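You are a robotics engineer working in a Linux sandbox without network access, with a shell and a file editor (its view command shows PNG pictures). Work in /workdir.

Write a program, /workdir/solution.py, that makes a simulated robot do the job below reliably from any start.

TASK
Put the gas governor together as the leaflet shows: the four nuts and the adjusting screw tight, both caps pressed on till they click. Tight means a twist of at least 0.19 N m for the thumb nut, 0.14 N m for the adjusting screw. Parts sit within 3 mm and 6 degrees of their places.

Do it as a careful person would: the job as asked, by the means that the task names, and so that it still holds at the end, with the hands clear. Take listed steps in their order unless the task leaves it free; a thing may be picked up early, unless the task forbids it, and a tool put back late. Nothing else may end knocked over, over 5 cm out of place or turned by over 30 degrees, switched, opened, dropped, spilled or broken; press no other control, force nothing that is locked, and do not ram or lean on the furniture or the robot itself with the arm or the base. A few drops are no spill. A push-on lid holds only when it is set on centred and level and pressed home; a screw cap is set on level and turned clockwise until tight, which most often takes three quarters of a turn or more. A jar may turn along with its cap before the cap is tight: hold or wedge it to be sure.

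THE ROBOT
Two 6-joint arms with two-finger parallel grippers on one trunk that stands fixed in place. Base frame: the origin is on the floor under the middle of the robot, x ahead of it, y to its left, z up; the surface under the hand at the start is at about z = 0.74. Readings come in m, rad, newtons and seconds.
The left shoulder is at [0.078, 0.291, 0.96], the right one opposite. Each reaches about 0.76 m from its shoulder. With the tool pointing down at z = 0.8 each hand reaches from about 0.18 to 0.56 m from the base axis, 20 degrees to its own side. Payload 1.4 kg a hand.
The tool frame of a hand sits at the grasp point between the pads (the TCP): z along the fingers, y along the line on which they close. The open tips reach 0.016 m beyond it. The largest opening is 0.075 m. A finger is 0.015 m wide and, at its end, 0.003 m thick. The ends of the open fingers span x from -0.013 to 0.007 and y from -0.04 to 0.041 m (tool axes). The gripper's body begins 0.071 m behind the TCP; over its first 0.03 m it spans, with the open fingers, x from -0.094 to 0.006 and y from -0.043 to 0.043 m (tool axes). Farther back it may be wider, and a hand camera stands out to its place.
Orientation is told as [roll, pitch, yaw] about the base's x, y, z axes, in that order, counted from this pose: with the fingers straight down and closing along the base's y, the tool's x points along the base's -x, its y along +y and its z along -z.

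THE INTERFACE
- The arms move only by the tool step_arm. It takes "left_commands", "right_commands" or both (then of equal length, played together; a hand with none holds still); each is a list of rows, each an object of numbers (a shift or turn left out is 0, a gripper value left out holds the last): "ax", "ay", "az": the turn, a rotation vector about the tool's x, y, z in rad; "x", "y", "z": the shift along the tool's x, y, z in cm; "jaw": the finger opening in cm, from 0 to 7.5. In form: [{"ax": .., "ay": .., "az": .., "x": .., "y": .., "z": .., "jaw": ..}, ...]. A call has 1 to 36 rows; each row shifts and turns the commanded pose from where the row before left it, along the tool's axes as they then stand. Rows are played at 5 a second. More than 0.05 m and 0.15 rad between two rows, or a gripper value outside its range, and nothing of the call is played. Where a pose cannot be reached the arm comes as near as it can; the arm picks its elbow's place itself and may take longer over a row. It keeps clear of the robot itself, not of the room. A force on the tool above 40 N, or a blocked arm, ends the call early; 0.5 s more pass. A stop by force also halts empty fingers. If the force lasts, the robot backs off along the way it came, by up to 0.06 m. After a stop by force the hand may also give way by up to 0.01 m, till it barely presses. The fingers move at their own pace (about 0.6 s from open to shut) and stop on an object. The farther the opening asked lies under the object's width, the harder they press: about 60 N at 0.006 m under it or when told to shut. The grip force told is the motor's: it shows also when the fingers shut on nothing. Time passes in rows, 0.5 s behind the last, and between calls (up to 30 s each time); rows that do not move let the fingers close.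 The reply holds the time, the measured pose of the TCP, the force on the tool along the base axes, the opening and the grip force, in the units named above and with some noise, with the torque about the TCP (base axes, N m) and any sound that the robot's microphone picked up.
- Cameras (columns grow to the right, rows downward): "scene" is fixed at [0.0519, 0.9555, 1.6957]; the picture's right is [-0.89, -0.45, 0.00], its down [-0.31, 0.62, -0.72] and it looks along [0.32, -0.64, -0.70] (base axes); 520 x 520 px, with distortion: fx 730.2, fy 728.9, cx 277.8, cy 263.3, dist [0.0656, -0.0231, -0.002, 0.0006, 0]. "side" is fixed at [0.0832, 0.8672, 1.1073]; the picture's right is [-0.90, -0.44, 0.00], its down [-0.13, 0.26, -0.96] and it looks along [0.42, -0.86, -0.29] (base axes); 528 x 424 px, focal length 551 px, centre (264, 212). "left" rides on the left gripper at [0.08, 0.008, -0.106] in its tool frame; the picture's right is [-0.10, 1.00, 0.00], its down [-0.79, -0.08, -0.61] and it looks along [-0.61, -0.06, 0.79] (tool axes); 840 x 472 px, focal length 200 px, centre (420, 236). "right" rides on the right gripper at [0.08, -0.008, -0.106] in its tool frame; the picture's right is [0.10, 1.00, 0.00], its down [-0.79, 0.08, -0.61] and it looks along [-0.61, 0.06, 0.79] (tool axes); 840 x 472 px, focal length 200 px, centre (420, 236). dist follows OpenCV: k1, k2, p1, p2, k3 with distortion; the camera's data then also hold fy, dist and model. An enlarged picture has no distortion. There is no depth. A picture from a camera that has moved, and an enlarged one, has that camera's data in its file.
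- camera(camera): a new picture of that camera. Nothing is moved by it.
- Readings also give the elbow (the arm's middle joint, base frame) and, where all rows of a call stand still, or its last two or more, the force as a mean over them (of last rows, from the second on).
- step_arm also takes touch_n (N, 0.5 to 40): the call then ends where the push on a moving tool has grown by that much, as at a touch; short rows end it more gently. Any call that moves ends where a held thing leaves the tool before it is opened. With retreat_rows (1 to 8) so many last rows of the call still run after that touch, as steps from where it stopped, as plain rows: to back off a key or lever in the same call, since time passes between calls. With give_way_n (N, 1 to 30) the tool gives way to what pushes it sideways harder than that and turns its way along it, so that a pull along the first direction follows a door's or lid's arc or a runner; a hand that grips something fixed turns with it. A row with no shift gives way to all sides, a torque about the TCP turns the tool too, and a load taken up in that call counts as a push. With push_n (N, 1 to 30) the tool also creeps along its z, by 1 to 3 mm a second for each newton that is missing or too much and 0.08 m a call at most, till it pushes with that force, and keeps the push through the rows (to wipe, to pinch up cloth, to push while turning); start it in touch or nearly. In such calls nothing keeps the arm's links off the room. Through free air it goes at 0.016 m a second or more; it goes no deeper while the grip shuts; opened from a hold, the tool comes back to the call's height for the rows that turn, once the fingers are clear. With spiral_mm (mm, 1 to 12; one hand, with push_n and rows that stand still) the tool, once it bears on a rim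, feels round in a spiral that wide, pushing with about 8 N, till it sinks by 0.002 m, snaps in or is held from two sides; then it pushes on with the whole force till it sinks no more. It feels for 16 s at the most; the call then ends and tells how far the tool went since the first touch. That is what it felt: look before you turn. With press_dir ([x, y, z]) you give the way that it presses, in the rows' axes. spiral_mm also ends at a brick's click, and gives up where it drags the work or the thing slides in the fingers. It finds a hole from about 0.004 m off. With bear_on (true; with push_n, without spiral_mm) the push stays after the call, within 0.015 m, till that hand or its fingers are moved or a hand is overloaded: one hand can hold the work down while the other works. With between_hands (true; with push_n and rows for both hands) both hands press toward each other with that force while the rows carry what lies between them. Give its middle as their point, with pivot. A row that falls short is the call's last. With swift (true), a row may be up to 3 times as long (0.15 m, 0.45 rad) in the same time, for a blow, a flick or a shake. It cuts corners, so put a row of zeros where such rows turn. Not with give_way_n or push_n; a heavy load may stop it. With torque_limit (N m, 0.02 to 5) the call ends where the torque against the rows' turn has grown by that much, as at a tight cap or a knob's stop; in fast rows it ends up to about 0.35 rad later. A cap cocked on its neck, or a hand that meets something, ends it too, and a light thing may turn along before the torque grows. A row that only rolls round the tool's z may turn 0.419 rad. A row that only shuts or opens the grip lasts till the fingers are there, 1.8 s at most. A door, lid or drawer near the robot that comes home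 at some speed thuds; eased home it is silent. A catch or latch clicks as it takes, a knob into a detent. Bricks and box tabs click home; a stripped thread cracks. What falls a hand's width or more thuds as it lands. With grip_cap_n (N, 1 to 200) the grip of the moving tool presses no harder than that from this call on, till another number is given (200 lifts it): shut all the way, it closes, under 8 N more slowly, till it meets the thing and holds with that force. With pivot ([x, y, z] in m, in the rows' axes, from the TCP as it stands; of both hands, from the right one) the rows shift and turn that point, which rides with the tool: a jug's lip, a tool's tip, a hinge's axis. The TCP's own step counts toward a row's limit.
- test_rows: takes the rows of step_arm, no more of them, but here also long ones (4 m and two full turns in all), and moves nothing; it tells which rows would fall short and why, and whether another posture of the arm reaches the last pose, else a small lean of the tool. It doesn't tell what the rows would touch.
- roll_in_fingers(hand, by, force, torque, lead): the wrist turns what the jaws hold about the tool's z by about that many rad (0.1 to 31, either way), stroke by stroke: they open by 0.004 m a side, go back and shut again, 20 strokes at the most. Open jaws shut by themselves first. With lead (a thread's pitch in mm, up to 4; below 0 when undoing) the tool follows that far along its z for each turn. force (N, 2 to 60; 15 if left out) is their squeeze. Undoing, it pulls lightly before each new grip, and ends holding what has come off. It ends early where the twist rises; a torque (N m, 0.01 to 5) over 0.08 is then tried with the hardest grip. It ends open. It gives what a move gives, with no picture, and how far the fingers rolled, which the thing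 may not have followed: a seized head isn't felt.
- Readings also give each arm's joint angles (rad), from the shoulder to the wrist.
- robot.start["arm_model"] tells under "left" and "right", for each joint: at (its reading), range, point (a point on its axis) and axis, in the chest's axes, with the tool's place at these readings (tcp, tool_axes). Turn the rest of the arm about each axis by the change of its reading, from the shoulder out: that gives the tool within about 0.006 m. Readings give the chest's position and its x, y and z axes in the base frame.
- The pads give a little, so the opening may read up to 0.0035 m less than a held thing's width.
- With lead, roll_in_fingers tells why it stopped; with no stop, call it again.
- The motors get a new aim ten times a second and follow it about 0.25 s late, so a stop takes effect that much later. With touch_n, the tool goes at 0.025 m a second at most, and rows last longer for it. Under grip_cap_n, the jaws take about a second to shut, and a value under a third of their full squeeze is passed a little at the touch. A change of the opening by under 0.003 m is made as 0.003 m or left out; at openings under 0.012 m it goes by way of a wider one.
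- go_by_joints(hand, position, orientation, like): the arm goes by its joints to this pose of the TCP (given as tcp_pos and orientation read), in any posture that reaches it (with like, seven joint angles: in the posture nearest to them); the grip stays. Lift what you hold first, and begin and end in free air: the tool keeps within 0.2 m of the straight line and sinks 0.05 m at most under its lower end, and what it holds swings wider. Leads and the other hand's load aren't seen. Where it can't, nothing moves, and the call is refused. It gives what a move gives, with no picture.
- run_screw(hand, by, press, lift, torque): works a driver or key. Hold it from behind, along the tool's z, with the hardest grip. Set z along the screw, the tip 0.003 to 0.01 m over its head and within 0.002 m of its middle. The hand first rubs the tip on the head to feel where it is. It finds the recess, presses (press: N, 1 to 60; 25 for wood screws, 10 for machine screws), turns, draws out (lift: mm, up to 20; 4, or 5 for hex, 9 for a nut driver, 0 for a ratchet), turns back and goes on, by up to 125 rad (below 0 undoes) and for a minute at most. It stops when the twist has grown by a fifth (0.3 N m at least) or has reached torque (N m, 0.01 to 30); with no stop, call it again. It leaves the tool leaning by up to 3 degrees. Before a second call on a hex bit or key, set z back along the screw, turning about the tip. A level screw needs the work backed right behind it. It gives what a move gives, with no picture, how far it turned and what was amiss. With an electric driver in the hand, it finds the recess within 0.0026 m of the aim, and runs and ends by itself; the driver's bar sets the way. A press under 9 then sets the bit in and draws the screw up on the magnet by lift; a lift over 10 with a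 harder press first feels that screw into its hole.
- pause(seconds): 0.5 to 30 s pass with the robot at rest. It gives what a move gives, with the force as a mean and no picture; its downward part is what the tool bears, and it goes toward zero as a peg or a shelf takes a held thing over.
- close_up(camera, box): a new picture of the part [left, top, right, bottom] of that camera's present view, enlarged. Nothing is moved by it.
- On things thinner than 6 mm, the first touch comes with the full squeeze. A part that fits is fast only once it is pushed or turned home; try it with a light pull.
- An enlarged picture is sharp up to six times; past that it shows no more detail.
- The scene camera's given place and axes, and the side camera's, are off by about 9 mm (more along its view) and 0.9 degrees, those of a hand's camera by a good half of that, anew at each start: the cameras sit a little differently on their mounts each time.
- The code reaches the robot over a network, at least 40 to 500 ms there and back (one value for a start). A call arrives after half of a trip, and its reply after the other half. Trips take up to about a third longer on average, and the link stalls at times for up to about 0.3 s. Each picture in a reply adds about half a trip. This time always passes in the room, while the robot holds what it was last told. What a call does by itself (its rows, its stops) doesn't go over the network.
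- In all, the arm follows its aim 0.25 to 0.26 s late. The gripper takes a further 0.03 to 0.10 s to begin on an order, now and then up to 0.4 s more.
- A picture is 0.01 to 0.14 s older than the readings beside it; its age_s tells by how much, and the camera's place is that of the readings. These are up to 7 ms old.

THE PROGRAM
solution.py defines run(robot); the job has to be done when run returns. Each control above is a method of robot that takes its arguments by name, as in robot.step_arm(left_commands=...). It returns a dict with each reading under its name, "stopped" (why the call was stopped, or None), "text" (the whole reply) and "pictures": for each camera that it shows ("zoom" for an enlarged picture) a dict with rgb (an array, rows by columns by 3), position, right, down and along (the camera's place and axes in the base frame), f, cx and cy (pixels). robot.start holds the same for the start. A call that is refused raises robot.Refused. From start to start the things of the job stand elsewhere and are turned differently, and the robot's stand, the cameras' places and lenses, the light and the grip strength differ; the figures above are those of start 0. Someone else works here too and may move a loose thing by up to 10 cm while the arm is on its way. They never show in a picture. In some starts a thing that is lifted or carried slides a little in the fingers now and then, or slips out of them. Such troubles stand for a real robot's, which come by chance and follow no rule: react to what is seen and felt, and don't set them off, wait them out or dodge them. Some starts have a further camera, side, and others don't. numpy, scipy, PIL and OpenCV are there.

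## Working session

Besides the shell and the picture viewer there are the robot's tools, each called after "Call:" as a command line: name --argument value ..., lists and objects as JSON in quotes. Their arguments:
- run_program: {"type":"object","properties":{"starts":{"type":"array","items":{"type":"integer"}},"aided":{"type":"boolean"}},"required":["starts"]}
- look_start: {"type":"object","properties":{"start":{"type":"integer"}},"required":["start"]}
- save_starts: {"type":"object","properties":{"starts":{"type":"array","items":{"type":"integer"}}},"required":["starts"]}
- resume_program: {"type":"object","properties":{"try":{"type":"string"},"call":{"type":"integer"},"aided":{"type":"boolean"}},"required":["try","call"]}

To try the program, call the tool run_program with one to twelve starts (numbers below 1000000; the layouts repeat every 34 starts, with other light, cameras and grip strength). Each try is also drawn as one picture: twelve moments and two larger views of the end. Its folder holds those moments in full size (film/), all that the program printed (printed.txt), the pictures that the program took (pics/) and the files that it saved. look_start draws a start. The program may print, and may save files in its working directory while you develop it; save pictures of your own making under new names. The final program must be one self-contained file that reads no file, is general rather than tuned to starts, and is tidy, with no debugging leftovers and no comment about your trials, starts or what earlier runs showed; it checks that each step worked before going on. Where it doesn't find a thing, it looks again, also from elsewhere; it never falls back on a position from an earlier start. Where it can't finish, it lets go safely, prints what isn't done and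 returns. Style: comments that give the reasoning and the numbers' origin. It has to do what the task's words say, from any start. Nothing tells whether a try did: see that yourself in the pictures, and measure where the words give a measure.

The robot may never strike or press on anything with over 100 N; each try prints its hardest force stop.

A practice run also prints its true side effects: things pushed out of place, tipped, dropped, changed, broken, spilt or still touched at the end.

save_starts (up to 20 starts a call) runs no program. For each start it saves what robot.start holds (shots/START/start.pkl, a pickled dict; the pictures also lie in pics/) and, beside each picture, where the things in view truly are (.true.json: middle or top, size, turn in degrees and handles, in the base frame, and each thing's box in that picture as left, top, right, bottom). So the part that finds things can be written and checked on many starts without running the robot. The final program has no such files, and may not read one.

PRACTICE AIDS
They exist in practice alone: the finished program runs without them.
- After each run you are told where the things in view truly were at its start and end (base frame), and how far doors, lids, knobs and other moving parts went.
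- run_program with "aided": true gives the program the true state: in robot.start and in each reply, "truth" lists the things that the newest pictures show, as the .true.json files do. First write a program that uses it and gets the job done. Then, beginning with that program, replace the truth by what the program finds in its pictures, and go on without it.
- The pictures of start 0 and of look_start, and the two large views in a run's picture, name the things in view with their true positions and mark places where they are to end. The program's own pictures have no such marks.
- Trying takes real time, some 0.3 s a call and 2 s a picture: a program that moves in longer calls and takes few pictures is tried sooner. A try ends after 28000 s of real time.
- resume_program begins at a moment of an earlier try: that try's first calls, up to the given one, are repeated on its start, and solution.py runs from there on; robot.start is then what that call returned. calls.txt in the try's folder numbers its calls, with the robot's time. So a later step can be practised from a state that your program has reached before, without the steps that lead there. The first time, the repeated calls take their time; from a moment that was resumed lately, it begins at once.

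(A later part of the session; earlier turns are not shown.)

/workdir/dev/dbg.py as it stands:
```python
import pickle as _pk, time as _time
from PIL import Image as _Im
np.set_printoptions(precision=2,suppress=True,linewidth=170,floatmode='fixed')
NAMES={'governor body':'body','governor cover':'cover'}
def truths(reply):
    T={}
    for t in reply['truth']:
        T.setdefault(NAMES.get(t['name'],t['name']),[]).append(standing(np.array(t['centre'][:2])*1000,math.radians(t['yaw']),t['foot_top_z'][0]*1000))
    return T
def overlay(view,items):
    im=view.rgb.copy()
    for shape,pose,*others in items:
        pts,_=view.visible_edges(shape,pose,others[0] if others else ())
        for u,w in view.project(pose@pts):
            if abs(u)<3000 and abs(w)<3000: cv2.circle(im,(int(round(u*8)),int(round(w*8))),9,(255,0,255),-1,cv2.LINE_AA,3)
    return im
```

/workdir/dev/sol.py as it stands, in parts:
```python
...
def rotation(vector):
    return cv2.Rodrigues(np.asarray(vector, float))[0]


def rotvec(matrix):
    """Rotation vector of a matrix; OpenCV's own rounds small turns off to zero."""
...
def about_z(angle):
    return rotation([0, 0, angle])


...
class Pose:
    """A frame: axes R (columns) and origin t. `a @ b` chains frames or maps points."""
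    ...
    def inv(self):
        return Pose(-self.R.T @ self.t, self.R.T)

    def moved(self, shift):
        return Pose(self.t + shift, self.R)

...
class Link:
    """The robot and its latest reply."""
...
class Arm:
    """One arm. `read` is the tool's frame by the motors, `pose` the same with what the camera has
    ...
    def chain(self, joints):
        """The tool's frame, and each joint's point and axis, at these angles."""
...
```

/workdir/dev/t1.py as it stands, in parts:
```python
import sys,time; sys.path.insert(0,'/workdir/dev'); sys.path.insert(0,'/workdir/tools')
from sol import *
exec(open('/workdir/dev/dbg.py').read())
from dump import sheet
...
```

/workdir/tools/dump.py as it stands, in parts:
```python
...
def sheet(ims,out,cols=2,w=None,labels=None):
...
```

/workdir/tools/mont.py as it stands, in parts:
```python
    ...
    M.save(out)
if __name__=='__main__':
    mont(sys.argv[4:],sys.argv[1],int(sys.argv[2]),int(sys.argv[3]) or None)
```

Call:
run_program --starts '[1,7,13,19]' --aided true

```text
start 1: the program ran to its end; ended at 126 s after 74 calls; force stops 0; side effects: none; picture: runs/009_start1/film.png
truly, at the start (base frame, m): governor body middle [0.393, 0.178, 0.775], turned 1.0 degrees; filter ring middle [0.526, 0.104, 0.756], turned 89.0 degrees; valve spindle middle [0.354, 0.289, 0.762], turned 125.0 degrees; diaphragm middle [0.517, 0.475, 0.75], turned 162.0 degrees; spring middle [0.399, 0.414, 0.759], turned -131.0 degrees; spring button middle [0.325, 0.46, 0.747], turned 71.0 degrees; governor cover middle [0.559, -0.095, 0.775], turned -9.0 degrees; thumb nut middle [0.523, 0.174, 0.746], turned -158.0 degrees; thumb nut middle [0.431, 0.035, 0.746], turned -108.0 degrees; thumb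 nut middle [0.635, 0.248, 0.746], turned -136.0 degrees; thumb nut middle [0.495, 0.024, 0.746], turned 76.0 degrees; adjusting screw middle [0.332, -0.098, 0.752], turned 24.0 degrees; dust cap middle [0.657, 0.117, 0.753], turned -80.0 degrees; test point cap middle [0.488, 0.344, 0.749], turned 53.0 degrees
truly, at the end (base frame, m): governor body middle [0.393, 0.178, 0.775], turned 1.0 degrees; filter ring middle [0.526, 0.104, 0.756], turned 89.0 degrees; valve spindle middle [0.354, 0.289, 0.762], turned 125.0 degrees; diaphragm middle [0.517, 0.475, 0.75], turned 162.0 degrees; spring middle [0.399, 0.414, 0.759], turned -131.0 degrees; spring button middle [0.325, 0.46, 0.747], turned 71.0 degrees; governor cover middle [0.559, -0.095, 0.775], turned -9.0 degrees; thumb nut middle [0.523, 0.174, 0.746], turned -158.0 degrees; thumb nut middle [0.431, 0.035, 0.746], turned -108.0 degrees; thumb nut middle [0.635, 0.248, 0.746], turned -136.0 degrees; thumb nut middle [0.495, 0.024, 0.746], turned 76.0 degrees; adjusting screw middle [0.332, -0.098, 0.752], turned 24.0 degrees; dust cap middle [0.657, 0.117, 0.753], turned -80.0 degrees; test point cap middle [0.488, 0.344, 0.749], turned 53.0 degrees
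.50  1.87 -1.73] [-0.29  1.66  1.61] [ 0.19  0.19  1.91  0.93  1.36 -1.10]
left diaphragm 0.60 [-2.45 -0.99  0.19] [-0.05  0.67  0.93] [-0.37  0.92  0.83  1.39  1.56 -0.38]
left body 0.71 [-4.59  0.53 -1.42] [-0.40  1.92  1.43] [ 0.14  0.27  1.93  0.83  1.09 -1.32]
left body 0.72 [-1.53  1.53 -2.73] [-0.14  0.87  1.52] [ 0.41 -0.03  2.21  0.48  1.69  0.23]
left diaphragm 0.58 [-3.20 -0.32 -3.22] [-0.61  0.91  1.06] [-0.23  0.26  1.94  0.49  1.78  0.42]
left diaphragm 0.56 [-4.62 -1.19 -3.76] [-0.88  0.89  1.29] [-0.36  0.26  1.92  0.46  1.57  0.00]
left body 0.70 [-2.38  5.38 -2.27] [0.31 1.00 1.52] [ 0.30  0.14  1.99  1.01  1.57 -0.27]
left body 0.65 [-3.94  4.88 -0.90] [0.96 1.01 1.47] [0.53 0.33 1.90 0.92 1.57 1.36]
left body 0.69 [-2.21  2.63 -1.25] [-0.10  0.95  1.68] [0.36 0.19 1.86 0.84 1.59 0.11]
left diaphragm 0.55 [-4.35 -2.47 -1.35] [0.49 1.19 1.00] [-0.34  0.85  0.90  1.38  1.57  0.59]
left body 0.67 [-3.08  4.97 -0.40] [0.81 0.97 1.70] [0.49 0.34 1.90 0.91 1.57 1.26]
left body 0.69 [-2.47  4.36 -1.01] [0.72 0.97 1.60] [0.36 0.39 1.82 0.93 1.57 1.02]
right cover 0.84 [1.14 5.63 4.09] [ 1.96 -0.66  0.59] [ 0.38  0.97  0.75  1.41  1.57 -0.17]
right cover 0.85 [-0.53  7.94  2.23] [ 1.82 -0.46  0.74] [0.44 1.00 0.76 1.38 1.57 0.55]
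right cover 0.83 [2.20 5.88 4.82] [ 1.61 -0.81  0.88] [0.41 0.61 1.32 0.97 1.59 0.09]
right body 0.80 [-2.42  8.91  7.15] [2.41 0.49 0.51] [ 0.93  0.88  0.98  1.02  1.52 -0.23]
right cover 0.81 [0.65 7.73 4.38] [ 1.74 -0.77  1.11] [0.40 0.61 1.44 0.85 1.57 0.03]
right body 0.86 [-0.22 10.53  8.65] [2.49 0.11 0.70] [ 0.93  0.96  0.70  1.00  1.44 -0.27]
right body 0.80 [-0.66  9.24  9.53] [2.76 0.20 0.50] [ 0.76  1.12  0.57  1.24  1.11 -1.13]
right body 0.83 [-5.54 12.33  8.20] [2.06 0.40 0.95] [1.03 0.53 1.42 0.70 1.69 0.23]
right body 0.83 [-3.07  9.98  7.69] [2.43 0.58 0.59] [ 0.87  0.92  0.75  1.25  1.44 -0.55]
right body 0.83 [-5.26 10.03  6.36] [2.01 0.54 0.81] [1.03 0.68 1.26 0.74 1.72 0.30]
right body 0.81 [-3.14 10.23  7.01] [2.40 0.57 0.55] [ 0.93  0.91  0.77  1.22  1.52 -0.22]
right body 0.84 [-1.83 10.05  7.84] [2.63 0.34 0.75] [ 0.86  0.94  0.84  0.96  1.26 -0.64]
right body 0.82 [-0.85  9.39  8.49] [2.67 0.28 0.57] [ 0.81  1.09  0.54  1.24  1.14 -0.98]
right body 0.82 [-3.23 10.91  7.82] [2.67 0.35 0.81] [ 0.84  1.10  0.57  1.17  1.16 -0.90]
right body 0.82 [-4.43 10.96  7.05] [2.29 0.38 0.67] [1.00 1.09 0.50 1.32 1.65 0.33]
right body 0.82 [-2.80  9.48  7.19] [2.45 0.58 0.54] [0.97 1.01 0.71 1.18 1.58 0.00]

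start 7: the program ran to its end; ended at 138 s after 75 calls; force stops 0; side effects: none; picture: runs/009_start7/film.png
truly, at the start (base frame, m): governor body middle [0.4, 0.222, 0.775], turned 82.0 degrees; filter ring middle [0.421, -0.173, 0.756], turned -100.0 degrees; valve spindle middle [0.46, 0.065, 0.762], turned 25.0 degrees; diaphragm middle [0.563, 0.265, 0.75], turned -167.0 degrees; spring middle [0.282, 0.241, 0.759], turned -97.0 degrees; spring button middle [0.4, 0.076, 0.747], turned -71.0 degrees; governor cover middle [0.317, -0.317, 0.775], turned -168.0 degrees; thumb nut middle [0.455, -0.079, 0.746], turned 56.0 degrees; thumb nut middle [0.532, -0.154, 0.746], turned -5.0 degrees; thumb nut middle [0.529, 0.022, 0.746], turned 93.0 degrees; thumb nut middle [0.558, -0.328, 0.746], turned 78.0 degrees; adjusting screw middle [0.36, -0.049, 0.752], turned -90.0 degrees; dust cap middle [0.288, -0.169, 0.753], turned -107.0 degrees; test point cap middle [0.307, 0.344, 0.749], turned -157.0 degrees
truly, at the end (base frame, m): governor body middle [0.4, 0.222, 0.775], turned 82.0 degrees; filter ring middle [0.421, -0.173, 0.756], turned -100.0 degrees; valve spindle middle [0.46, 0.065, 0.762], turned 25.0 degrees; diaphragm middle [0.563, 0.265, 0.75], turned -167.0 degrees; spring middle [0.282, 0.241, 0.759], turned -97.0 degrees; spring button middle [0.4, 0.076, 0.747], turned -71.0 degrees; governor cover middle [0.317, -0.317, 0.775], turned -168.0 degrees; thumb nut middle [0.455, -0.079, 0.746], turned 56.0 degrees; thumb nut middle [0.532, -0.154, 0.746], turned -5.0 degrees; thumb nut middle [0.529, 0.022, 0.746], turned 93.0 degrees; thumb nut middle [0.558, -0.328, 0.746], turned 78.0 degrees; adjusting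 screw middle [0.36, -0.049, 0.752], turned -90.0 degrees; dust cap middle [0.288, -0.169, 0.753], turned -107.0 degrees; test point cap middle [0.307, 0.344, 0.749], turned -157.0 degrees; swirl disc middle [0.445, 0.67, 0.791], turned -90.0 degrees; swirl disc rest middle [0.445, 0.67, 0.745], turned -90.0 degrees
.84 2.63 4.97] [ 0.02  0.24  1.96  0.83  1.09 -1.33]
left body 0.35 [ -5.98   7.38 -10.43] [0.44 2.67 6.05] [ 0.29 -0.06  2.24  0.48  1.69  0.23]
left diaphragm 0.67 [ -8.44  14.94 -12.31] [-0.45  2.81  8.35] [0.20 0.30 1.88 0.50 1.79 0.42]
left diaphragm 0.32 [-11.00   8.21 -14.22] [-0.76  2.25  2.77] [0.06 0.31 1.86 0.47 1.57 0.00]
left body 0.73 [-8.68 25.75 -7.11] [3.84 3.91 7.01] [ 0.18  0.12  2.01  1.00  1.57 -0.28]
left body 0.71 [-11.58  22.92   0.46] [4.13 2.72 6.97] [0.41 0.31 1.92 0.92 1.57 1.37]
left body 0.78 [-11.22  12.54  -5.25] [1.81 3.97 7.86] [0.23 0.17 1.89 0.84 1.60 0.12]
left body 0.73 [-10.79  20.64  -0.85] [3.90 3.09 7.01] [0.36 0.30 1.94 0.89 1.57 1.24]
left body 0.76 [-8.43 15.38 -2.32] [3.68 3.76 6.96] [0.24 0.38 1.84 0.93 1.57 1.02]
left diaphragm 0.66 [-11.51  19.98  -7.26] [3.19 4.41 7.73] [0.09 0.76 1.14 1.23 1.57 0.17]
left body 0.83 [-11.54  20.07  -2.16] [3.69 3.79 7.01] [0.23 0.28 1.75 1.10 1.56 0.33]
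left body 0.77 [ 3.13 10.73 -2.83] [0.96 0.69 7.15] [0.37 0.12 1.99 0.75 1.98 0.93]
right cover 0.82 [-1.28  7.28 -1.34] [ 1.61 -0.03 -1.55] [ 0.21 -0.07  2.12  1.09  1.81  1.56]
right cover 0.82 [-2.08  7.57 -1.95] [ 1.83 -0.00 -1.42] [ 0.27 -0.10  2.26  0.95  1.82  1.45]
right cover 0.81 [3.83 4.65 3.21] [ 1.96 -1.02 -1.21] [-0.23 -0.13  2.32  0.82  1.36 -1.02]
right cover 0.83 [2.16 6.43 0.75] [ 1.90 -0.71 -1.51] [-0.04  0.01  2.09  1.03  1.57 -0.61]
right body 0.78 [-4.82  9.35  6.22] [ 2.81  1.52 -0.69] [1.05 0.71 1.14 0.81 1.68 0.23]
right cover 0.83 [-0.40  6.17 -0.85] [ 1.69 -0.26 -1.54] [ 0.16 -0.10  2.27  0.91  1.81  1.32]
right cover 0.82 [5.58 3.05 4.61] [ 1.86 -1.17 -1.51] [-0.42 -0.16  2.28  0.92  1.09 -1.36]
right cover 0.78 [-6.82  6.07 -3.92] [ 1.78  0.58 -1.63] [0.49 0.04 2.23 0.99 2.05 1.82]
right cover 0.83 [1.35 6.32 0.15] [ 1.65 -0.50 -1.41] [ 0.07 -0.09  2.23  0.92  1.81  1.23]
right body 0.79 [-5.14  8.92  5.66] [ 2.77  1.54 -0.63] [1.05 0.89 0.87 0.90 1.73 0.30]
right cover 0.81 [5.57 2.71 4.84] [ 1.84 -1.25 -1.42] [-0.42 -0.16  2.31  0.89  1.09 -1.34]
right cover 0.83 [4.29 5.60 3.75] [ 2.03 -0.96 -1.08] [-0.31 -0.19  2.26  0.89  1.10 -1.19]
right cover 0.79 [2.49 6.03 1.15] [ 1.94 -0.73 -1.54] [-0.07 -0.03  2.10  1.06  1.57 -0.98]
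right cover 0.82 [0.48 5.02 0.35] [ 1.62 -0.51 -1.55] [-0.02  0.04  2.28  0.83  1.57  0.97]
right cover 0.81 [3.21 4.03 2.53] [ 2.12 -0.99 -1.46] [-0.18 -0.09  2.35  0.74  1.37 -0.95]
right body 0.78 [-3.96  8.24  6.50] [ 2.90  1.48 -0.61] [1.00 1.00 0.80 0.84 1.60 0.07]

start 13: the program ran to its end; ended at 142 s after 74 calls; force stops 0; side effects: none; picture: runs/009_start13/film.png
truly, at the start (base frame, m): governor body middle [0.478, 0.166, 0.775], turned -88.0 degrees; filter ring middle [0.519, 0.513, 0.756], turned -24.0 degrees; valve spindle middle [0.37, 0.118, 0.762], turned 70.0 degrees; diaphragm middle [0.511, 0.352, 0.75], turned 106.0 degrees; spring middle [0.376, 0.395, 0.759], turned -82.0 degrees; spring button middle [0.283, 0.371, 0.747], turned 105.0 degrees; governor cover middle [0.543, -0.047, 0.775], turned 145.0 degrees; thumb nut middle [0.353, -0.008, 0.746], turned 119.0 degrees; thumb nut middle [0.292, 0.29, 0.746], turned 25.0 degrees; thumb nut middle [0.287, -0.157, 0.746], turned -101.0 degrees; thumb nut middle [0.266, 0.026, 0.746], turned -104.0 degrees; adjusting screw middle [0.623, 0.154, 0.752], turned -80.0 degrees; dust cap middle [0.552, -0.172, 0.753], turned 116.0 degrees; test point cap middle [0.425, 0.295, 0.749], turned 168.0 degrees
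truly, at the end (base frame, m): governor body middle [0.478, 0.166, 0.775], turned -88.0 degrees; filter ring middle [0.519, 0.513, 0.756], turned -24.0 degrees; valve spindle middle [0.37, 0.118, 0.762], turned 70.0 degrees; diaphragm middle [0.511, 0.352, 0.75], turned 106.0 degrees; spring middle [0.376, 0.395, 0.759], turned -82.0 degrees; spring button middle [0.283, 0.371, 0.747], turned 105.0 degrees; governor cover middle [0.543, -0.047, 0.775], turned 145.0 degrees; thumb nut middle [0.353, -0.008, 0.746], turned 119.0 degrees; thumb nut middle [0.292, 0.29, 0.746], turned 25.0 degrees; thumb nut middle [0.287, -0.157, 0.746], turned -101.0 degrees; thumb nut middle [0.266, 0.026, 0.746], turned -104.0 degrees; adjusting screw middle [0.623, 0.154, 0.752], turned -80.0 degrees; dust cap middle [0.552, -0.172, 0.753], turned 116.0 degrees; test point cap middle [0.425, 0.295, 0.749], turned 168.0 degrees
9 -5.37  3.31] [-0.05 -2.67 -4.27] [ 0.25  0.62  1.33  1.19  1.57 -1.03]
left cover 0.76 [  7.16 -10.32   9.60] [-0.39 -3.59 -3.24] [ 0.56  0.89  0.77  1.25  1.48 -0.36]
left diaphragm 0.68 [5.64 4.91 7.79] [ 2.57 -1.52 -3.59] [0.01 0.32 1.79 0.61 1.85 0.55]
left body 0.77 [ 7.33 -5.49  2.88] [ 0.30 -3.46 -4.28] [ 0.17  0.50  1.48  1.04  1.35 -1.07]
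left diaphragm 0.67 [3.85 1.28 1.48] [ 1.23 -2.14 -4.66] [-0.11  0.73  1.16  1.24  1.57 -0.38]
left body 0.74 [ 6.62 -7.51  7.12] [ 0.89 -2.96 -3.89] [0.38 0.28 1.89 0.75 1.64 0.30]
left diaphragm 0.69 [ 8.19 -2.49  2.13] [ 1.16 -2.14 -4.61] [-0.01  0.62  1.43  1.08  1.57  0.97]
left body 0.77 [11.28 -4.95  3.09] [ 0.30 -4.44 -3.76] [ 0.14  0.56  1.50  0.94  1.09 -1.28]
left body 0.77 [ 8.40 -1.80  6.77] [ 1.65 -3.17 -3.45] [0.35 0.27 1.88 0.51 1.68 0.21]
left diaphragm 0.67 [5.96 1.09 8.59] [ 2.55 -1.75 -3.67] [0.03 0.13 2.09 0.47 1.79 0.43]
left body 0.71 [ 7.72 -3.69  7.72] [ 1.72 -3.46 -3.43] [0.32 0.15 2.10 0.40 1.58 0.01]
left diaphragm 0.68 [6.66 4.18 7.26] [ 2.93 -2.23 -3.69] [-0.12  0.13  2.08  0.43  1.57 -0.02]
right cover 0.80 [ 7.22 10.85  9.33] [ 0.63 -2.73  1.13] [0.65 0.97 0.68 1.39 1.80 1.15]
right cover 0.79 [6.13 8.31 8.56] [ 0.45 -2.67  0.91] [0.58 0.74 1.23 0.97 1.71 0.57]
right body 0.75 [ 2.58 12.62 12.33] [ 1.72 -2.46 -0.23] [0.95 0.95 0.90 0.85 1.83 0.53]
right cover 0.78 [ 5.42 11.38  8.78] [ 0.64 -2.62  1.17] [0.64 0.85 0.92 1.23 1.78 0.93]
right cover 0.79 [6.62 6.20 7.85] [ 0.41 -2.72  0.87] [ 0.44  0.70  1.31  0.90  1.51 -0.23]
right cover 0.79 [ 7.69  8.71 11.69] [ 0.44 -2.78  0.62] [0.55 0.38 1.64 0.63 1.69 0.23]
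right cover 0.80 [5.24 8.04 6.34] [ 0.36 -2.67  1.02] [0.54 0.86 1.00 1.04 1.69 0.48]
right body 0.74 [ 3.01 13.33  9.53] [ 1.58 -2.43  0.26] [ 0.80  1.12  0.48  1.30  1.52 -0.22]
right cover 0.80 [7.21 7.53 9.57] [ 0.38 -2.70  0.57] [0.56 0.52 1.50 0.65 1.72 0.30]
right body 0.76 [ 1.41 13.36  9.69] [ 1.72 -2.34 -0.01] [ 0.83  1.15  0.55  0.93  1.55 -0.05]
right cover 0.81 [7.26 7.52 7.68] [ 0.31 -2.72  1.06] [ 0.45  0.71  1.12  1.08  1.52 -0.23]
right cover 0.80 [6.05 8.83 7.27] [ 0.28 -2.79  1.14] [0.52 0.78 1.06 1.06 1.64 0.32]
right cover 0.79 [6.46 6.62 6.55] [ 0.43 -2.64  0.91] [0.48 0.79 1.12 0.98 1.58 0.01]
right cover 0.80 [6.86 8.33 7.45] [ 0.32 -2.67  1.04] [0.49 0.69 1.13 1.07 1.58 0.04]
right cover 0.80 [6.31 9.56 9.33] [ 0.44 -2.71  0.74] [0.63 0.68 1.22 0.88 1.93 0.75]
right body 0.75 [ 2.04 13.29 12.20] [ 1.71 -2.34 -0.02] [0.85 0.79 1.20 0.66 1.62 0.08]

start 19: the program ran to its end; ended at 123 s after 74 calls; force stops 0; side effects: none; picture: runs/009_start19/film.png
truly, at the start (base frame, m): governor body middle [0.498, -0.071, 0.775], turned 92.0 degrees; filter ring middle [0.41, 0.135, 0.756], turned 173.0 degrees; valve spindle middle [0.582, -0.14, 0.762], turned 102.0 degrees; diaphragm middle [0.409, 0.302, 0.75], turned -11.0 degrees; spring middle [0.51, 0.121, 0.759], turned -91.0 degrees; spring button middle [0.631, 0.212, 0.747], turned -115.0 degrees; governor cover middle [0.335, -0.287, 0.775], turned -81.0 degrees; thumb nut middle [0.556, -0.253, 0.746], turned 144.0 degrees; thumb nut middle [0.346, 0.014, 0.746], turned -176.0 degrees; thumb nut middle [0.643, -0.348, 0.746], turned -92.0 degrees; thumb nut middle [0.518, -0.201, 0.746], turned -99.0 degrees; adjusting screw middle [0.405, -0.144,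 0.752], turned -10.0 degrees; dust cap middle [0.546, -0.375, 0.753], turned 133.0 degrees; test point cap middle [0.542, 0.18, 0.749], turned -87.0 degrees; swirl disc middle [0.495, 0.62, 0.791], turned -90.0 degrees; swirl disc rest middle [0.495, 0.62, 0.745], turned -90.0 degrees
truly, at the end (base frame, m): governor body middle [0.498, -0.071, 0.775], turned 92.0 degrees; filter ring middle [0.41, 0.135, 0.756], turned 173.0 degrees; valve spindle middle [0.582, -0.14, 0.762], turned 102.0 degrees; diaphragm middle [0.409, 0.302, 0.75], turned -11.0 degrees; spring middle [0.51, 0.121, 0.759], turned -91.0 degrees; spring button middle [0.631, 0.212, 0.747], turned -115.0 degrees; governor cover middle [0.335, -0.287, 0.775], turned -81.0 degrees; thumb nut middle [0.556, -0.253, 0.746], turned 144.0 degrees; thumb nut middle [0.346, 0.014, 0.746], turned -176.0 degrees; thumb nut middle [0.643, -0.348, 0.746], turned -92.0 degrees; thumb nut middle [0.518, -0.201, 0.746], turned -99.0 degrees; adjusting screw middle [0.405, -0.144, 0.752], turned -10.0 degrees; dust cap middle [0.546, -0.375, 0.753], turned 133.0 degrees; test point cap middle [0.542, 0.18, 0.749], turned -87.0 degrees; swirl disc middle [0.495, 0.62, 0.791], turned -90.0 degrees; swirl disc rest middle [0.495, 0.62, 0.745], turned -90.0 degrees
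phragm 0.66 [-7.16 -0.52 -1.56] [ 0.42  2.73 -0.06] [0.13 0.25 1.98 0.92 1.58 1.00]
left diaphragm 0.62 [-5.21 -0.38 -5.88] [-0.37  1.86  0.10] [-0.06  0.02  2.28  0.36  1.43 -0.26]
left body 0.79 [-0.94  8.06 -2.00] [0.83 1.47 0.17] [0.74 0.80 1.05 0.80 1.68 0.20]
left body 0.77 [-0.86  6.96 -3.37] [0.62 1.73 0.14] [0.71 0.63 1.41 0.61 1.58 0.01]
left diaphragm 0.73 [-6.08  8.05 -0.38] [1.18 2.37 0.05] [0.43 0.26 1.80 1.12 2.06 1.66]
left diaphragm 0.68 [-7.84  4.09 -2.91] [0.72 2.64 0.25] [0.20 0.04 2.06 0.75 2.00 0.93]
left diaphragm 0.69 [-8.62  0.54 -1.07] [-0.00  2.71 -0.01] [0.04 0.26 1.82 1.06 1.57 0.61]
left diaphragm 0.66 [-6.98  0.52 -1.75] [-0.06  2.32 -0.04] [-0.01  0.37  1.81  0.96  1.56  0.16]
left diaphragm 0.62 [-7.29 -0.41 -3.38] [ 0.05  2.14 -0.28] [0.02 0.19 2.01 0.95 1.57 0.17]
left diaphragm 0.66 [-7.14 -0.33 -3.20] [-0.32  2.04  0.08] [-0.02  0.17  1.89  0.84  1.51 -0.25]
left diaphragm 0.65 [-6.60 -2.04 -4.84] [-0.43  2.25  0.10] [-0.14  0.01  2.09  0.66  1.24 -0.66]
right body 0.80 [-12.56  -8.27  -4.98] [-0.12  4.26 -3.52] [ 0.43  0.73  1.08  1.14  1.41 -0.68]
right cover 0.77 [-8.91  1.76 -1.30] [ 1.06  3.30 -4.22] [0.02 0.09 2.05 1.00 1.56 0.89]
right body 0.78 [-10.15  -6.71  -7.40] [ 0.31  4.02 -3.24] [ 0.45  0.58  1.41  0.91  1.52 -0.22]
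right cover 0.79 [-12.75  -1.53  -2.86] [ 0.62  3.52 -4.20] [ 0.14 -0.00  2.08  1.06  1.57  1.15]
right body 0.73 [ -5.40  -9.43 -11.80] [ 0.59  3.25 -2.87] [0.62 0.41 1.79 0.53 1.85 0.56]
right body 0.75 [ -6.59 -12.25  -8.25] [-0.10  2.95 -3.56] [0.62 0.69 1.35 0.97 1.78 0.96]
right cover 0.77 [-12.47  -3.97  -3.94] [ 0.53  3.56 -4.30] [0.24 0.01 2.21 0.92 1.57 1.26]
right body 0.74 [-3.45 -5.28 -6.66] [ 0.89  2.42 -2.96] [0.60 0.72 1.31 0.87 2.00 1.04]
right cover 0.41 [-10.84   2.78  -0.11] [ 1.06  2.73 -4.12] [-0.06 -0.03  2.19  0.85  1.36 -1.04]
right body 0.80 [-11.03  -6.35  -5.57] [ 0.11  3.71 -3.42] [0.49 0.73 1.10 1.07 1.59 0.10]
right body 0.73 [-9.53 -4.24 -4.81] [ 0.82  4.88 -3.06] [ 0.25  0.49  1.59  0.78  1.16 -0.94]
right cover 0.62 [-4.10  8.89 -0.42] [ 3.00  3.79 -3.54] [-0.42 -0.06  2.36  0.77  1.07 -1.44]
right body 0.74 [-5.03 -8.27 -9.66] [ 0.62  2.83 -3.11] [0.64 0.55 1.53 0.73 1.94 0.80]
right body 0.79 [ -8.03 -11.69  -5.55] [-0.37  3.56 -3.96] [ 0.42  0.73  1.07  1.34  1.57 -0.58]
right body 0.75 [ -7.40 -12.36  -7.26] [-0.58  3.51 -3.68] [0.51 0.69 1.35 1.10 1.57 0.22]
right body 0.76 [ -5.67 -10.90  -4.43] [-0.48  3.47 -3.92] [ 0.40  0.81  1.04  1.29  1.57 -0.92]
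```

```bash
cd /workdir && cat > dev/t2.py <<'E'
import sys,time; sys.path.insert(0,'/workdir/dev')
from sol import *
exec(open('/workdir/dev/dbg.py').read())
class R:pass
def load(n):
    s,D=_pk.load(open(f'/workdir/runs/009_start{n}/data.pkl','rb'))
    r=R();r.start=s;link=Link(r)
    return {h:(Arm(link,h),[d for d in D if d['hand']==h and d['support']>0.55]) for h in('left','right')}
def torques(a,q):
    tool,P,A=a.chain(q)
    # masses along links
    ms=[((P[1]+P[2])/2,1.0,1),((P[2]+P[3])/2,0.8,2),((P[3]+P[4])/2,0.4,3),(tool@[0,0,-110],0.9,5)]
    t=np.zeros(6)
    for c,m,last in ms:
        for j in range(last+1): t[j]+=np.dot(A[j],np.cross(c-P[j],[0,0,-9.81*m]))/1000
    return t
def model(a,d,x,use):
    q=d['q'];dq=np.zeros(6);i=0
    def take(n):
        nonlocal i;v=x[i:i+n];i+=n;return v
    if 'j' in use: dq+=take(6)*.03
    if 'g' in use: dq+=take(6)*.02*(q-a.zero)
    if 't' in use: dq[1:5]+=take(4)*.01*torques(a,q)[1:5]/[3,3,1,1]
    if 'b' in use: dq+=take(6)*.003*np.sign(q-d['q0'])
    read=Pose(*d['read'])
    p=a.chain(q+dq)[0]@a.chain(q)[0].inv()@read
    if 'R' in use:
        b=Pose([*a.base,740]);p=b@Pose(R=rotation(take(3)*.03))@b.inv()@p
    if 'r' in use: p=Pose(p.t,rotation(take(3)*.03)@p.R)
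    if 's' in use: p=p.moved(take(3)*10)
    if 'm' in use: p=p@Pose(take(3)*3,rotation(take(3)*.01))
    return p
NP=dict(j=6,g=6,t=4,b=6,R=3,r=3,s=3,m=6)
def fit(a,D,use):
    names=sorted({d['name'] for d in D});n=sum(NP[u] for u in use)
    def res(x,raw=False):
        out=[]
        for d in D:
            o=x[n+3*names.index(d['name']):][:3];T=Pose(*d['true'])@Pose([o[0]*.3,o[1]*.3,0],about_z(o[2]*.005))
            e=model(a,d,x,use)@Pose(*d['rel'])
            out.append(np.r_[e.t-T.t,np.degrees(rotvec(e.R@T.R.T))])
        out=np.array(out)
        if raw: return out
        return np.r_[(out/[.5,.5,.5,.2,.2,.2]).ravel(),x]
    r=least_squares(res,np.zeros(n+3*len(names)),loss='soft_l1')
    return r.x[:n],np.sqrt((res(r.x,True)**2).mean(0)),r.cost
if __name__=='__main__':
  for n in (1,7,13,19):
    for h,(a,D) in load(n).items():
        print('==',n,h,len(D))
        for use in ['j','jm','js','jsr','jt','jg','jb','jtm','jtmb','jgtbRsm']:
            x,rms,c=fit(a,D,use);print('%-8s'%use,rms,'%.0f'%c,np.degrees(x[:6]*.03), x[6:] if len(use)<4 else '')
E
time python3 dev/t2.py
```

```text
== 1 left 16
j        [0.88 1.03 0.78 0.34 0.23 0.12] 71 [ 0.10 -0.47  0.44 -0.98 -0.18 -1.39] []
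jm       [1.07 0.81 0.74 0.22 0.20 0.12] 61 [ 0.02 -0.47  0.81 -1.49 -0.13 -1.27] [-0.05 -0.12 -0.58  0.07  0.41  0.25]
js       [0.79 0.97 0.47 0.35 0.19 0.12] 54 [ 0.10  0.00 -0.13 -0.96 -0.17 -1.41] [-0.42  0.02  0.02]
jsr      [0.78 0.90 0.39 0.33 0.20 0.11] 49 [-0.21  0.33 -0.16 -0.93 -0.37 -1.33] [ 0.09 -0.23 -0.28 -0.42 -0.08  0.18]
jt       [0.86 1.13 0.37 0.28 0.22 0.12] 58 [ 0.01 -1.45  0.24 -1.18 -0.17 -1.42] [ 0.51  0.95 -0.32 -0.74]
jg       [0.83 0.76 0.41 0.27 0.19 0.13] 46 [ 0.16 -0.90  0.99 -1.31 -0.18 -1.44] [ 0.41  0.16 -0.34 -0.31 -0.62  0.06]
jb       [0.90 0.76 0.73 0.33 0.22 0.13] 65 [ 0.04 -0.55  0.55 -1.01 -0.13 -1.46] [-0.01  0.25 -0.01 -0.11 -0.69  0.06]
jtm      [0.76 0.86 0.38 0.19 0.20 0.12] 45 [-0.05 -1.74  0.81 -1.56 -0.13 -1.24] [ 0.60  0.57 -0.14  0.89  0.15 -0.15 -0.17  0.06  0.77  0.24]
jtmb     [0.78 0.75 0.39 0.19 0.20 0.12] 43 [-0.06 -1.77  0.58 -1.50 -0.11 -1.25] 
jgtbRsm  [0.74 0.63 0.39 0.17 0.13 0.11] 31 [ 0.07 -0.36 -0.51 -1.19 -0.19 -1.26] 
== 1 right 16
j        [1.18 1.28 1.10 0.34 0.14 0.11] 85 [ 0.18  1.15 -1.27  1.55  1.78  0.21] []
jm       [0.94 1.02 1.28 0.26 0.12 0.11] 72 [ 0.22  1.09 -0.33  0.67  1.89  0.24] [-0.74  0.01 -1.15 -0.12  0.33  0.03]
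js       [0.91 1.09 1.08 0.31 0.18 0.11] 69 [ 0.74  0.35 -0.03  1.29  1.96  0.58] [ 0.62  0.00 -0.07]
jsr      [1.00 0.90 0.65 0.14 0.20 0.10] 52 [ 0.35  1.07 -0.20  1.39  1.00  0.77] [-0.07 -0.69  0.05  0.60  0.10  0.44]
jt       [0.98 1.15 0.87 0.31 0.16 0.11] 73 [ 0.20  1.41 -2.45  1.66  1.75  0.08] [-0.07  1.15  1.01  0.36]
jg       [0.94 0.98 0.87 0.29 0.16 0.11] 65 [ 0.27  1.86 -2.32  1.63  1.83  0.40] [-0.45 -0.62 -0.63 -1.12 -0.35  0.01]
jb       [1.02 1.02 0.95 0.38 0.13 0.11] 75 [ 0.20  1.19 -1.27  1.53  1.86  0.39] [-0.17 -0.41 -0.42 -0.57  0.31  0.23]
jtm      [0.92 1.07 0.97 0.20 0.13 0.10] 63 [ 0.11  0.14 -2.22  0.83  1.69  0.20] [ 0.26  2.30  0.49  1.32 -0.38  0.18  0.08  0.05  0.90  0.00]
jtmb     [0.55 1.02 0.64 0.22 0.14 0.11] 50 [ 0.18 -0.12 -2.82  0.63  1.77  0.35] 
jgtbRsm  [0.49 0.68 0.46 0.11 0.11 0.07] 26 [ 0.20  0.34 -0.35  0.72  1.43  0.87] 
== 7 left 10
j        [1.58 1.03 2.10 0.19 0.20 0.15] 69 [-0.13 -3.69  4.18 -4.57 -3.10 -7.45] []
jm       [1.75 0.87 1.83 0.10 0.17 0.13] 62 [-0.25 -2.99  4.05 -4.92 -3.32 -7.39] [ 0.23  0.16 -1.10 -0.14 -0.58  0.33]
js       [0.64 1.12 0.38 0.18 0.16 0.15] 36 [-0.26 -0.92  0.36 -3.60 -3.12 -7.69] [-1.47  0.26 -0.12]
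jsr      [0.67 0.97 0.51 0.14 0.13 0.09] 33 [-0.49 -0.64  0.08 -3.13 -3.64 -7.57] [ 0.24 -0.37 -0.13 -1.41  0.26 -0.10]
jt       [1.05 0.97 0.73 0.15 0.37 0.14] 51 [-0.16 -5.15  4.28 -4.53 -3.17 -7.54] [ 1.25 -0.09  0.22  0.60]
jg       [0.75 0.78 0.77 0.21 0.39 0.12] 45 [-0.17 -3.88  4.42 -4.66 -3.16 -7.83] [ 0.83  0.85 -0.43 -0.21 -0.44  0.12]
jb       [1.49 0.96 1.72 0.14 0.22 0.17] 58 [-0.16 -3.78  4.13 -4.47 -3.11 -7.63] [ 0.33  0.84 -0.10 -0.30 -0.54 -0.25]
jtm      [0.99 0.81 0.90 0.12 0.34 0.14] 49 [-0.28 -4.68  4.14 -4.64 -3.35 -7.43] [ 1.14 -0.17  0.01  1.06  0.39  0.08 -0.39 -0.17 -0.21  0.36]
jtmb     [0.94 0.81 0.78 0.13 0.34 0.16] 45 [-0.25 -4.80  4.12 -4.62 -3.22 -7.53] 
jgtbRsm  [0.16 0.10 0.12 0.06 0.06 0.06] 11 [-0.36 -0.18 -0.08 -3.54 -3.80 -7.68] 
== 7 right 16
j        [0.75 0.77 0.39 0.55 0.25 0.10] 79 [ 0.47  0.73 -0.36  0.42  2.09 -0.64] []
jm       [0.64 0.80 0.52 0.45 0.27 0.09] 70 [ 0.41  0.78 -0.27  0.20  2.01 -0.95] [-0.31  0.10 -0.16 -0.31  0.25 -0.24]
js       [0.85 0.46 0.35 0.54 0.28 0.10] 71 [ 0.72  0.66  0.60 -0.45  2.08 -0.67] [0.29 0.12 0.37]
jsr      [0.46 0.55 0.25 0.48 0.13 0.09] 43 [ 0.36  0.55 -1.20  2.05  1.71 -0.26] [-0.23 -0.47  0.53  0.22  0.23 -0.43]
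jt       [0.71 0.54 0.21 0.49 0.16 0.10] 64 [ 0.45  0.01 -0.47  0.26  2.08 -0.60] [0.22 0.81 0.17 0.14]
jg       [0.77 0.38 0.28 0.49 0.15 0.10] 43 [ 1.73  0.47  0.04 -0.08  2.10 -0.44] [-0.76 -0.10 -0.31 -0.51 -0.16 -0.11]
jb       [0.81 0.62 0.42 0.53 0.23 0.08] 73 [ 0.60  0.61 -0.24  0.38  2.10 -0.57] [-0.80  0.20 -0.15 -0.14 -0.21 -0.29]
jtm      [0.53 0.54 0.37 0.29 0.23 0.09] 48 [ 0.36 -0.16 -0.63  0.73  2.01 -1.07] [ 0.30  0.35  1.16  0.24 -0.15  0.07  0.84 -0.45  0.46 -0.21]
jtmb     [0.43 0.45 0.32 0.29 0.23 0.07] 42 [ 0.46 -0.21 -0.88  0.89  2.01 -1.06] 
jgtbRsm  [0.22 0.34 0.18 0.05 0.04 0.07] 9 [ 0.35  0.20 -0.39  0.59  2.14 -0.77] 
== 13 left 16
j        [1.86 0.90 1.42 0.34 0.23 0.09] 107 [-1.03  1.78 -2.06  2.72 -1.14  3.45] []
jm       [1.05 0.75 1.55 0.11 0.19 0.10] 84 [-0.95  1.69 -1.22  1.76 -0.92  3.22] [-0.35  0.12 -1.08  0.33  0.76 -0.30]
js       [0.79 1.16 1.10 0.27 0.23 0.09] 74 [ 0.10  0.81  0.69  1.08 -1.03  3.81] [0.91 0.69 0.58]
jsr      [0.77 1.18 0.91 0.26 0.16 0.12] 67 [-0.16  0.79  0.73  1.08 -1.65  3.92] [ 0.38 -0.10 -0.01  0.92  0.62  0.59]
jt       [0.88 0.77 1.24 0.27 0.23 0.09] 81 [-0.97  2.36 -2.99  2.94 -1.07  3.62] [-0.19  0.47  1.65 -0.76]
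jg       [1.05 0.65 1.17 0.21 0.26 0.08] 74 [-0.84  2.24 -2.65  2.65 -1.02  3.60] [-0.53 -0.48 -0.39 -0.86 -0.83 -0.11]
jb       [1.44 0.74 1.17 0.25 0.21 0.09] 84 [-0.87  2.06 -2.55  3.00 -1.04  3.65] [-0.77 -0.33  0.11 -0.71 -0.61 -0.27]
jtm      [0.87 0.65 1.20 0.10 0.18 0.11] 70 [-0.91  2.04 -3.30  2.44 -0.86  3.33] [-0.16  1.50  1.06  0.82 -0.05  0.12 -0.18  0.40  0.82 -0.31]
jtmb     [0.90 0.65 1.06 0.09 0.19 0.09] 59 [-0.78  1.97 -3.12  2.77 -0.82  3.44] 
jgtbRsm  [0.50 0.59 0.36 0.05 0.08 0.08] 23 [-0.14 -0.25  0.62  1.21 -1.24  3.76] 
== 13 right 16
j        [1.03 0.76 0.73 0.27 0.12 0.11] 64 [-1.14  1.34 -1.43  2.52 -1.07 -0.14] []
jm       [0.63 0.81 0.84 0.18 0.07 0.12] 48 [-1.19  1.50 -0.70  1.52 -1.02 -0.07] [-0.70  0.39 -1.42  0.11  0.48 -0.07]
js       [0.69 0.78 0.69 0.22 0.09 0.11] 45 [-0.52  0.89  0.04  1.69 -0.99  0.12] [ 0.69 -0.18  0.33]
jsr      [0.67 0.75 0.62 0.17 0.10 0.10] 39 [-0.73  0.77  0.19  1.85 -1.76  0.30] [-0.33 -0.36  0.01  0.81 -0.12  0.32]
jt       [1.00 0.75 0.62 0.25 0.12 0.11] 57 [-1.07  2.19 -2.21  2.81 -0.99  0.06] [-0.26  0.06  1.27 -0.15]
jg       [0.72 0.83 0.66 0.24 0.12 0.11] 50 [-1.04  1.84 -2.39  2.97 -0.96 -0.05] [-0.28  0.14  0.26 -0.40 -0.47 -0.00]
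jb       [0.72 0.77 0.62 0.24 0.12 0.11] 50 [-1.05  1.69 -2.08  2.87 -1.03 -0.04] [-0.48 -0.24 -0.13 -0.68 -0.64  0.22]
jtm      [0.74 0.81 0.67 0.18 0.07 0.12] 45 [-1.17  1.73 -1.74  1.93 -0.98 -0.02] [-0.09  0.58  0.72  0.10 -0.51  0.45 -0.82  0.09  0.54 -0.06]
jtmb     [0.60 0.68 0.61 0.15 0.08 0.12] 35 [-1.10  1.61 -1.79  2.05 -0.92 -0.03] 
jgtbRsm  [0.48 0.61 0.47 0.05 0.04 0.08] 22 [-0.30  0.80  0.41  1.90 -1.14  0.16] 
== 19 left 16
j        [0.74 1.21 2.33 0.31 0.36 0.12] 123 [ 0.22 -0.98  0.97 -2.08  0.08  0.14] []
jm       [1.04 0.74 1.91 0.35 0.31 0.12] 99 [ 0.48 -0.70  1.71 -3.05  0.36  0.26] [ 0.19  0.26 -1.56  0.45  0.02 -0.07]
js       [0.69 0.97 1.11 0.35 0.30 0.12] 75 [ 0.28  0.63  0.02 -2.82  0.06  0.27] [-0.94  0.22  0.41]
jsr      [0.69 0.97 0.90 0.26 0.24 0.11] 59 [-0.06  0.81 -0.93 -1.44 -0.45  0.45] [ 0.29 -0.47 -0.26 -0.94  0.13  0.11]
jt       [0.57 1.43 0.73 0.18 0.31 0.12] 69 [ 0.53 -2.97  1.91 -2.51  0.17  0.33] [ 1.07  0.16  0.64 -0.54]
jg       [0.71 0.68 0.79 0.14 0.30 0.11] 48 [-0.03 -1.94  1.92 -2.66  0.13  0.10] [ 0.50  1.02 -0.16 -0.62 -0.48  0.13]
jb       [0.81 1.09 2.55 0.31 0.34 0.11] 117 [ 0.24 -1.28  1.33 -2.15  0.06  0.15] [-0.15  0.13 -0.23 -0.11 -0.70  0.38]
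jtm      [0.72 0.71 0.73 0.14 0.30 0.13] 54 [ 0.58 -2.76  2.01 -3.37  0.29  0.19] [ 0.99  0.71 -0.05  0.81 -0.00  0.13 -1.01  0.21  0.65 -0.04]
jtmb     [0.65 0.73 0.73 0.14 0.30 0.11] 53 [ 0.59 -2.81  2.07 -3.33  0.30  0.19] 
jgtbRsm  [0.39 0.60 0.53 0.09 0.15 0.07] 26 [-0.02 -0.27  0.42 -2.27 -0.24  0.19] 
== 19 right 15
j        [0.69 1.11 1.37 0.16 0.17 0.11] 98 [ 1.10 -1.44  1.56 -3.26  1.06 -3.39] []
jm       [0.78 1.13 0.84 0.21 0.24 0.11] 80 [ 1.13 -1.13  1.89 -3.60  1.01 -3.19] [ 0.29  0.01 -1.30  0.04 -0.62 -0.31]
js       [0.62 0.97 0.46 0.16 0.10 0.11] 36 [ 0.57 -0.53  0.91 -3.63  1.06 -3.51] [-1.07  0.17  0.32]
jsr      [0.60 0.95 0.37 0.15 0.11 0.10] 33 [ 0.68 -0.39  0.63 -3.24  1.26 -3.54] [ 0.18 -0.11 -0.01 -1.03  0.15  0.29]
jt       [0.69 1.35 0.53 0.22 0.32 0.11] 79 [ 1.32 -3.39  2.29 -3.40  1.12 -3.15] [0.87 0.23 0.32 0.19]
jg       [0.75 1.05 0.70 0.24 0.36 0.10] 72 [ 1.15 -2.67  2.56 -3.41  1.06 -3.22] [ 0.55  0.92 -0.04 -0.23 -0.09  0.07]
jb       [0.49 0.92 0.95 0.18 0.14 0.08] 90 [ 1.09 -1.23  1.14 -3.10  1.10 -3.24] [-0.58  0.41 -0.01 -0.18 -0.40 -0.23]
jtm      [0.73 1.28 0.45 0.19 0.25 0.10] 60 [ 1.19 -2.92  3.07 -4.21  0.97 -2.95] [ 0.72  0.07 -0.71  0.06  0.11  0.22 -1.48  0.36 -0.47 -0.34]
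jtmb     [0.60 1.19 0.36 0.19 0.23 0.09] 56 [ 1.20 -2.81  2.98 -4.30  0.98 -2.95] 
jgtbRsm  [0.32 0.65 0.25 0.09 0.06 0.08] 18 [ 0.19 -0.73 -0.19 -2.84  1.16 -3.38] 
real	2m43.744s
user	2m55.573s
sys	0m0.072s
```

```bash
cd /workdir && cat > dev/t3.py <<'E'
import sys,time; sys.path.insert(0,'/workdir/dev')
from sol import *
exec(open('/workdir/dev/dbg.py').read())
class R:pass
np.set_printoptions(precision=3)
for n in (0,7,12):
    s=_pk.load(open(f'/workdir/shots/{n}/start.pkl','rb'));r=R();r.start=s;link=Link(r)
    print(n,s['chest position'],s['chest axes'])
    for h in ('left','right'):
        a=Arm(link,h)
        t,P,A=a.chain(np.array([0,0,np.pi/2,np.pi/2,np.pi/2,0]))
        if n==0: print(np.c_[P,A,a.limits]);print(t.t,t.R)
        else: print(P.ravel(),t.t)
        print((a.chain(a.joints)[0].inv()@a.read).t)
import json
for n in range(20):
    T=json.load(open(f'/workdir/shots/{n}/pics/000_scene.true.json'))
    if n==0: print(str(T)[:300])
E
python3 dev/t3.py
```

```text
0 [0.0001, 0.0001, 0.9599] [[1.0, -0.0004, 0.0], [0.0004, 1.0, 0.0], [0.0, 0.0, 1.0]]
[[  60.100  300.100  919.000    0.000    0.000   -1.000   -2.583    3.019]
 [  80.091  300.021  959.900    0.000    1.000    0.000   -1.536    2.059]
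 [  80.051  300.100 1223.871    0.000    1.000   -0.000    0.035    3.054]
 [ 325.055  300.037 1283.960    0.000    1.000   -0.000   -1.536    1.536]
 [ 364.576  300.099 1209.953    1.000   -0.000    0.000    0.035    3.107]
 [ 325.080  300.079 1174.660    0.000    0.000    1.000   -2.059    2.059]]
[ 281.108  300.098 1043.616] [[-1.000  0.000 -0.000]
 [ 0.000  1.000 -0.000]
 [ 0.000 -0.000 -1.000]]
[-0.038 -0.097 -0.004]
[[  60.100 -299.900  919.000    0.000    0.000    1.000   -2.583    3.019]
 [  80.094 -299.907  959.900   -0.000    1.000    0.000   -1.536    2.059]
 [  80.092 -299.826 1223.943   -0.000    1.000   -0.000    0.035    3.054]
 [ 325.115 -299.897 1283.950   -0.000    1.000    0.000   -1.536    1.536]
 [ 364.580 -299.903 1209.908   -1.000   -0.000    0.000    0.035    3.107]
 [ 325.094 -299.843 1174.649    0.000    0.000   -1.000   -2.059    2.059]]
[ 281.087 -299.850 1043.617] [[-1.000 -0.000  0.000]
 [-0.000  1.000  0.000]
 [-0.000  0.000 -1.000]]
[ 0.195 -0.103 -0.092]
7 [0.0, -0.0, 0.9601] [[1.0, -0.0004, 0.0], [0.0004, 1.0, 0.0], [0.0, 0.0, 1.0]]
[  60.000  300.000  919.200   80.000  299.979  960.100   80.011  299.991 1224.122  325.012  299.957 1284.163  364.536  299.980 1210.162  324.974  300.029 1174.861] [ 281.033  299.995 1043.803]
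[-0.188 -0.258  0.181]
[  60.000 -300.000  919.200   80.000 -300.003  960.100   80.036 -300.005 1224.100  325.011 -300.014 1284.080  364.554 -299.979 1210.106  325.036 -299.954 1174.777] [ 280.964 -299.950 1043.827]
[-0.021 -0.422 -0.062]
12 [-0.0, -0.0, 0.9602] [[1.0, 0.0002, 0.0], [-0.0002, 1.0, 0.0], [0.0, 0.0, 1.0]]
[  60.000  300.000  919.300   80.008  300.004  960.200   79.942  299.982 1224.217  324.977  299.991 1284.199  364.486  299.989 1210.147  324.926  299.996 1174.898] [ 280.954  299.958 1043.884]
[ 0.133 -0.163  0.149]
[  60.000 -300.000  919.300   79.994 -300.018  960.200   79.953 -299.962 1224.184  325.030 -299.989 1284.238  364.500 -299.974 1210.228  324.995 -300.035 1174.938] [ 280.996 -299.985 1043.969]
[0.046 0.170 0.100]
{'time_s': 0.0, 'things': [{'name': 'governor body', 'centre': [0.5, 0.113, 0.775], 'size': [0.148, 0.1, 0.07], 'yaw': -97.0, 'tilt': 0, 'foot_top_z': [0.74, 0.81], 'box': [234, 241, 308, 315]}, {'name': 'filter ring', 'centre': [0.297, 0.059, 0.756], 'size': [0.036, 0.036, 0.033], 'yaw': 43.0, 'til
```

```bash
cd /workdir && cat > dev/plan_view.py <<'E'
import json,glob,numpy as np,cv2,sys,pickle
sys.path.insert(0,'/workdir/tools');from dump import sheet
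ims=[];names=set()
for n in range(20):
    T={}
    for f in glob.glob(f'/workdir/shots/{n}/pics/*.true.json'):
        for t in json.load(open(f))['things']: T[(t['name'],tuple(t['centre']))]=t;names.add(t['name'])
    s=pickle.load(open(f'/workdir/shots/{n}/start.pkl','rb'))
    S=0.27
    W,H=400,300
    # ortho view from the scene camera
    v,u=np.mgrid[:H,:W];X=(H-v)/S/1000;Y=(W/2-u)/S/1000
    p=s['pictures']['scene'];P=np.dstack([X,Y,0*X+.74])-p['position']
    z=P@p['along'];im=cv2.remap(p['rgb'],(P@p['right']/z*p['f']+p['cx']).astype('f4'),(P@p['down']/z*p['f']+p['cy']).astype('f4'),1)
    f=lambda x,y:(int(W/2-y*1000*S),int(H-x*1000*S))
    for t in T.values():
        c,sn=np.cos(np.radians(t['yaw'])),np.sin(np.radians(t['yaw']));a,b=np.array(t['size'][:2])/2
        pts=[f(t['centre'][0]+c*i*a-sn*j*b,t['centre'][1]+sn*i*a+c*j*b) for i,j in((1,1),(1,-1),(-1,-1),(-1,1))]
        cv2.polylines(im,[np.array(pts)],True,(0,255,255) if 'body' in t['name'] else (255,0,255),1)
    for y in(.3,-.3):
        cv2.circle(im,f(.06,y),int(490*S),(255,255,0),1)
    ims.append(im)
    d=sorted([int(1000*min(np.hypot(t['centre'][0]-.06,t['centre'][1]-y) for y in(.3,-.3))) for t in T.values() if any(k in t['name'] for k in('governor','filter ring','valve sp','diaph','spring','thumb','adjusting','dust cap','test point'))])
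    print(n,len(d),[x for x in d if x>490],[(t['centre'][:2],t['yaw']) for t in T.values() if 'body' in t['name'] or 'leaflet' in t['name']])
print(names)
sheet(ims,'/workdir/view/a.png',4)
E
python3 dev/plan_view.py
```

```text
0 14 [498, 573, 599] [([0.5, 0.113], -97.0)]
1 14 [505, 515, 539, 577, 624] [([0.393, 0.178], 1.0)]
2 14 [525] [([0.487, 0.187], -75.0)]
3 15 [505, 507, 648] [([0.286, 0.168], -34.0), ([0.697, 0.181], -88.0)]
4 14 [501, 519, 520, 568, 569, 607] [([0.441, 0.26], -91.0)]
5 14 [509, 538, 548, 575] [([0.55, -0.053], 17.0)]
6 14 [504, 510, 552, 611, 640, 645] [([0.506, 0.139], 8.0)]
7 14 [494, 498, 504, 545] [([0.4, 0.222], 82.0)]
8 14 [496, 554, 570] [([0.4, 0.416], -32.0)]
9 14 [505, 536, 552, 564, 571] [([0.471, 0.348], 3.0)]
10 14 [500, 500, 509, 517, 520, 555] [([0.503, 0.026], -94.0)]
11 14 [507, 529, 573, 576] [([0.538, -0.13], 159.0)]
12 14 [521, 559, 563, 617, 655] [([0.656, 0.026], -71.0)]
13 14 [506, 508, 545, 581] [([0.478, 0.166], -88.0)]
14 14 [496, 531, 549, 569, 648, 658] [([0.602, 0.126], -39.0)]
15 14 [507, 509, 552, 577] [([0.541, -0.294], 48.0)]
16 14 [493, 506, 557, 568, 581, 633] [([0.575, -0.03], 170.0)]
17 14 [519, 524, 525, 529, 533] [([0.533, 0.063], -85.0)]
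18 14 [492, 555, 582] [([0.513, 0.154], -91.0)]
19 14 [491, 494, 496, 498, 545, 577, 584] [([0.498, -0.071], 92.0)]
{'governor body', 'spring', 'dust cap', 'governor leaflet', 'swirl disc', 'valve spindle', 'swirl disc rest', 'spring button', 'filter ring', 'adjusting screw', 'test point cap', 'governor cover', 'diaphragm', 'thumb nut'}
```

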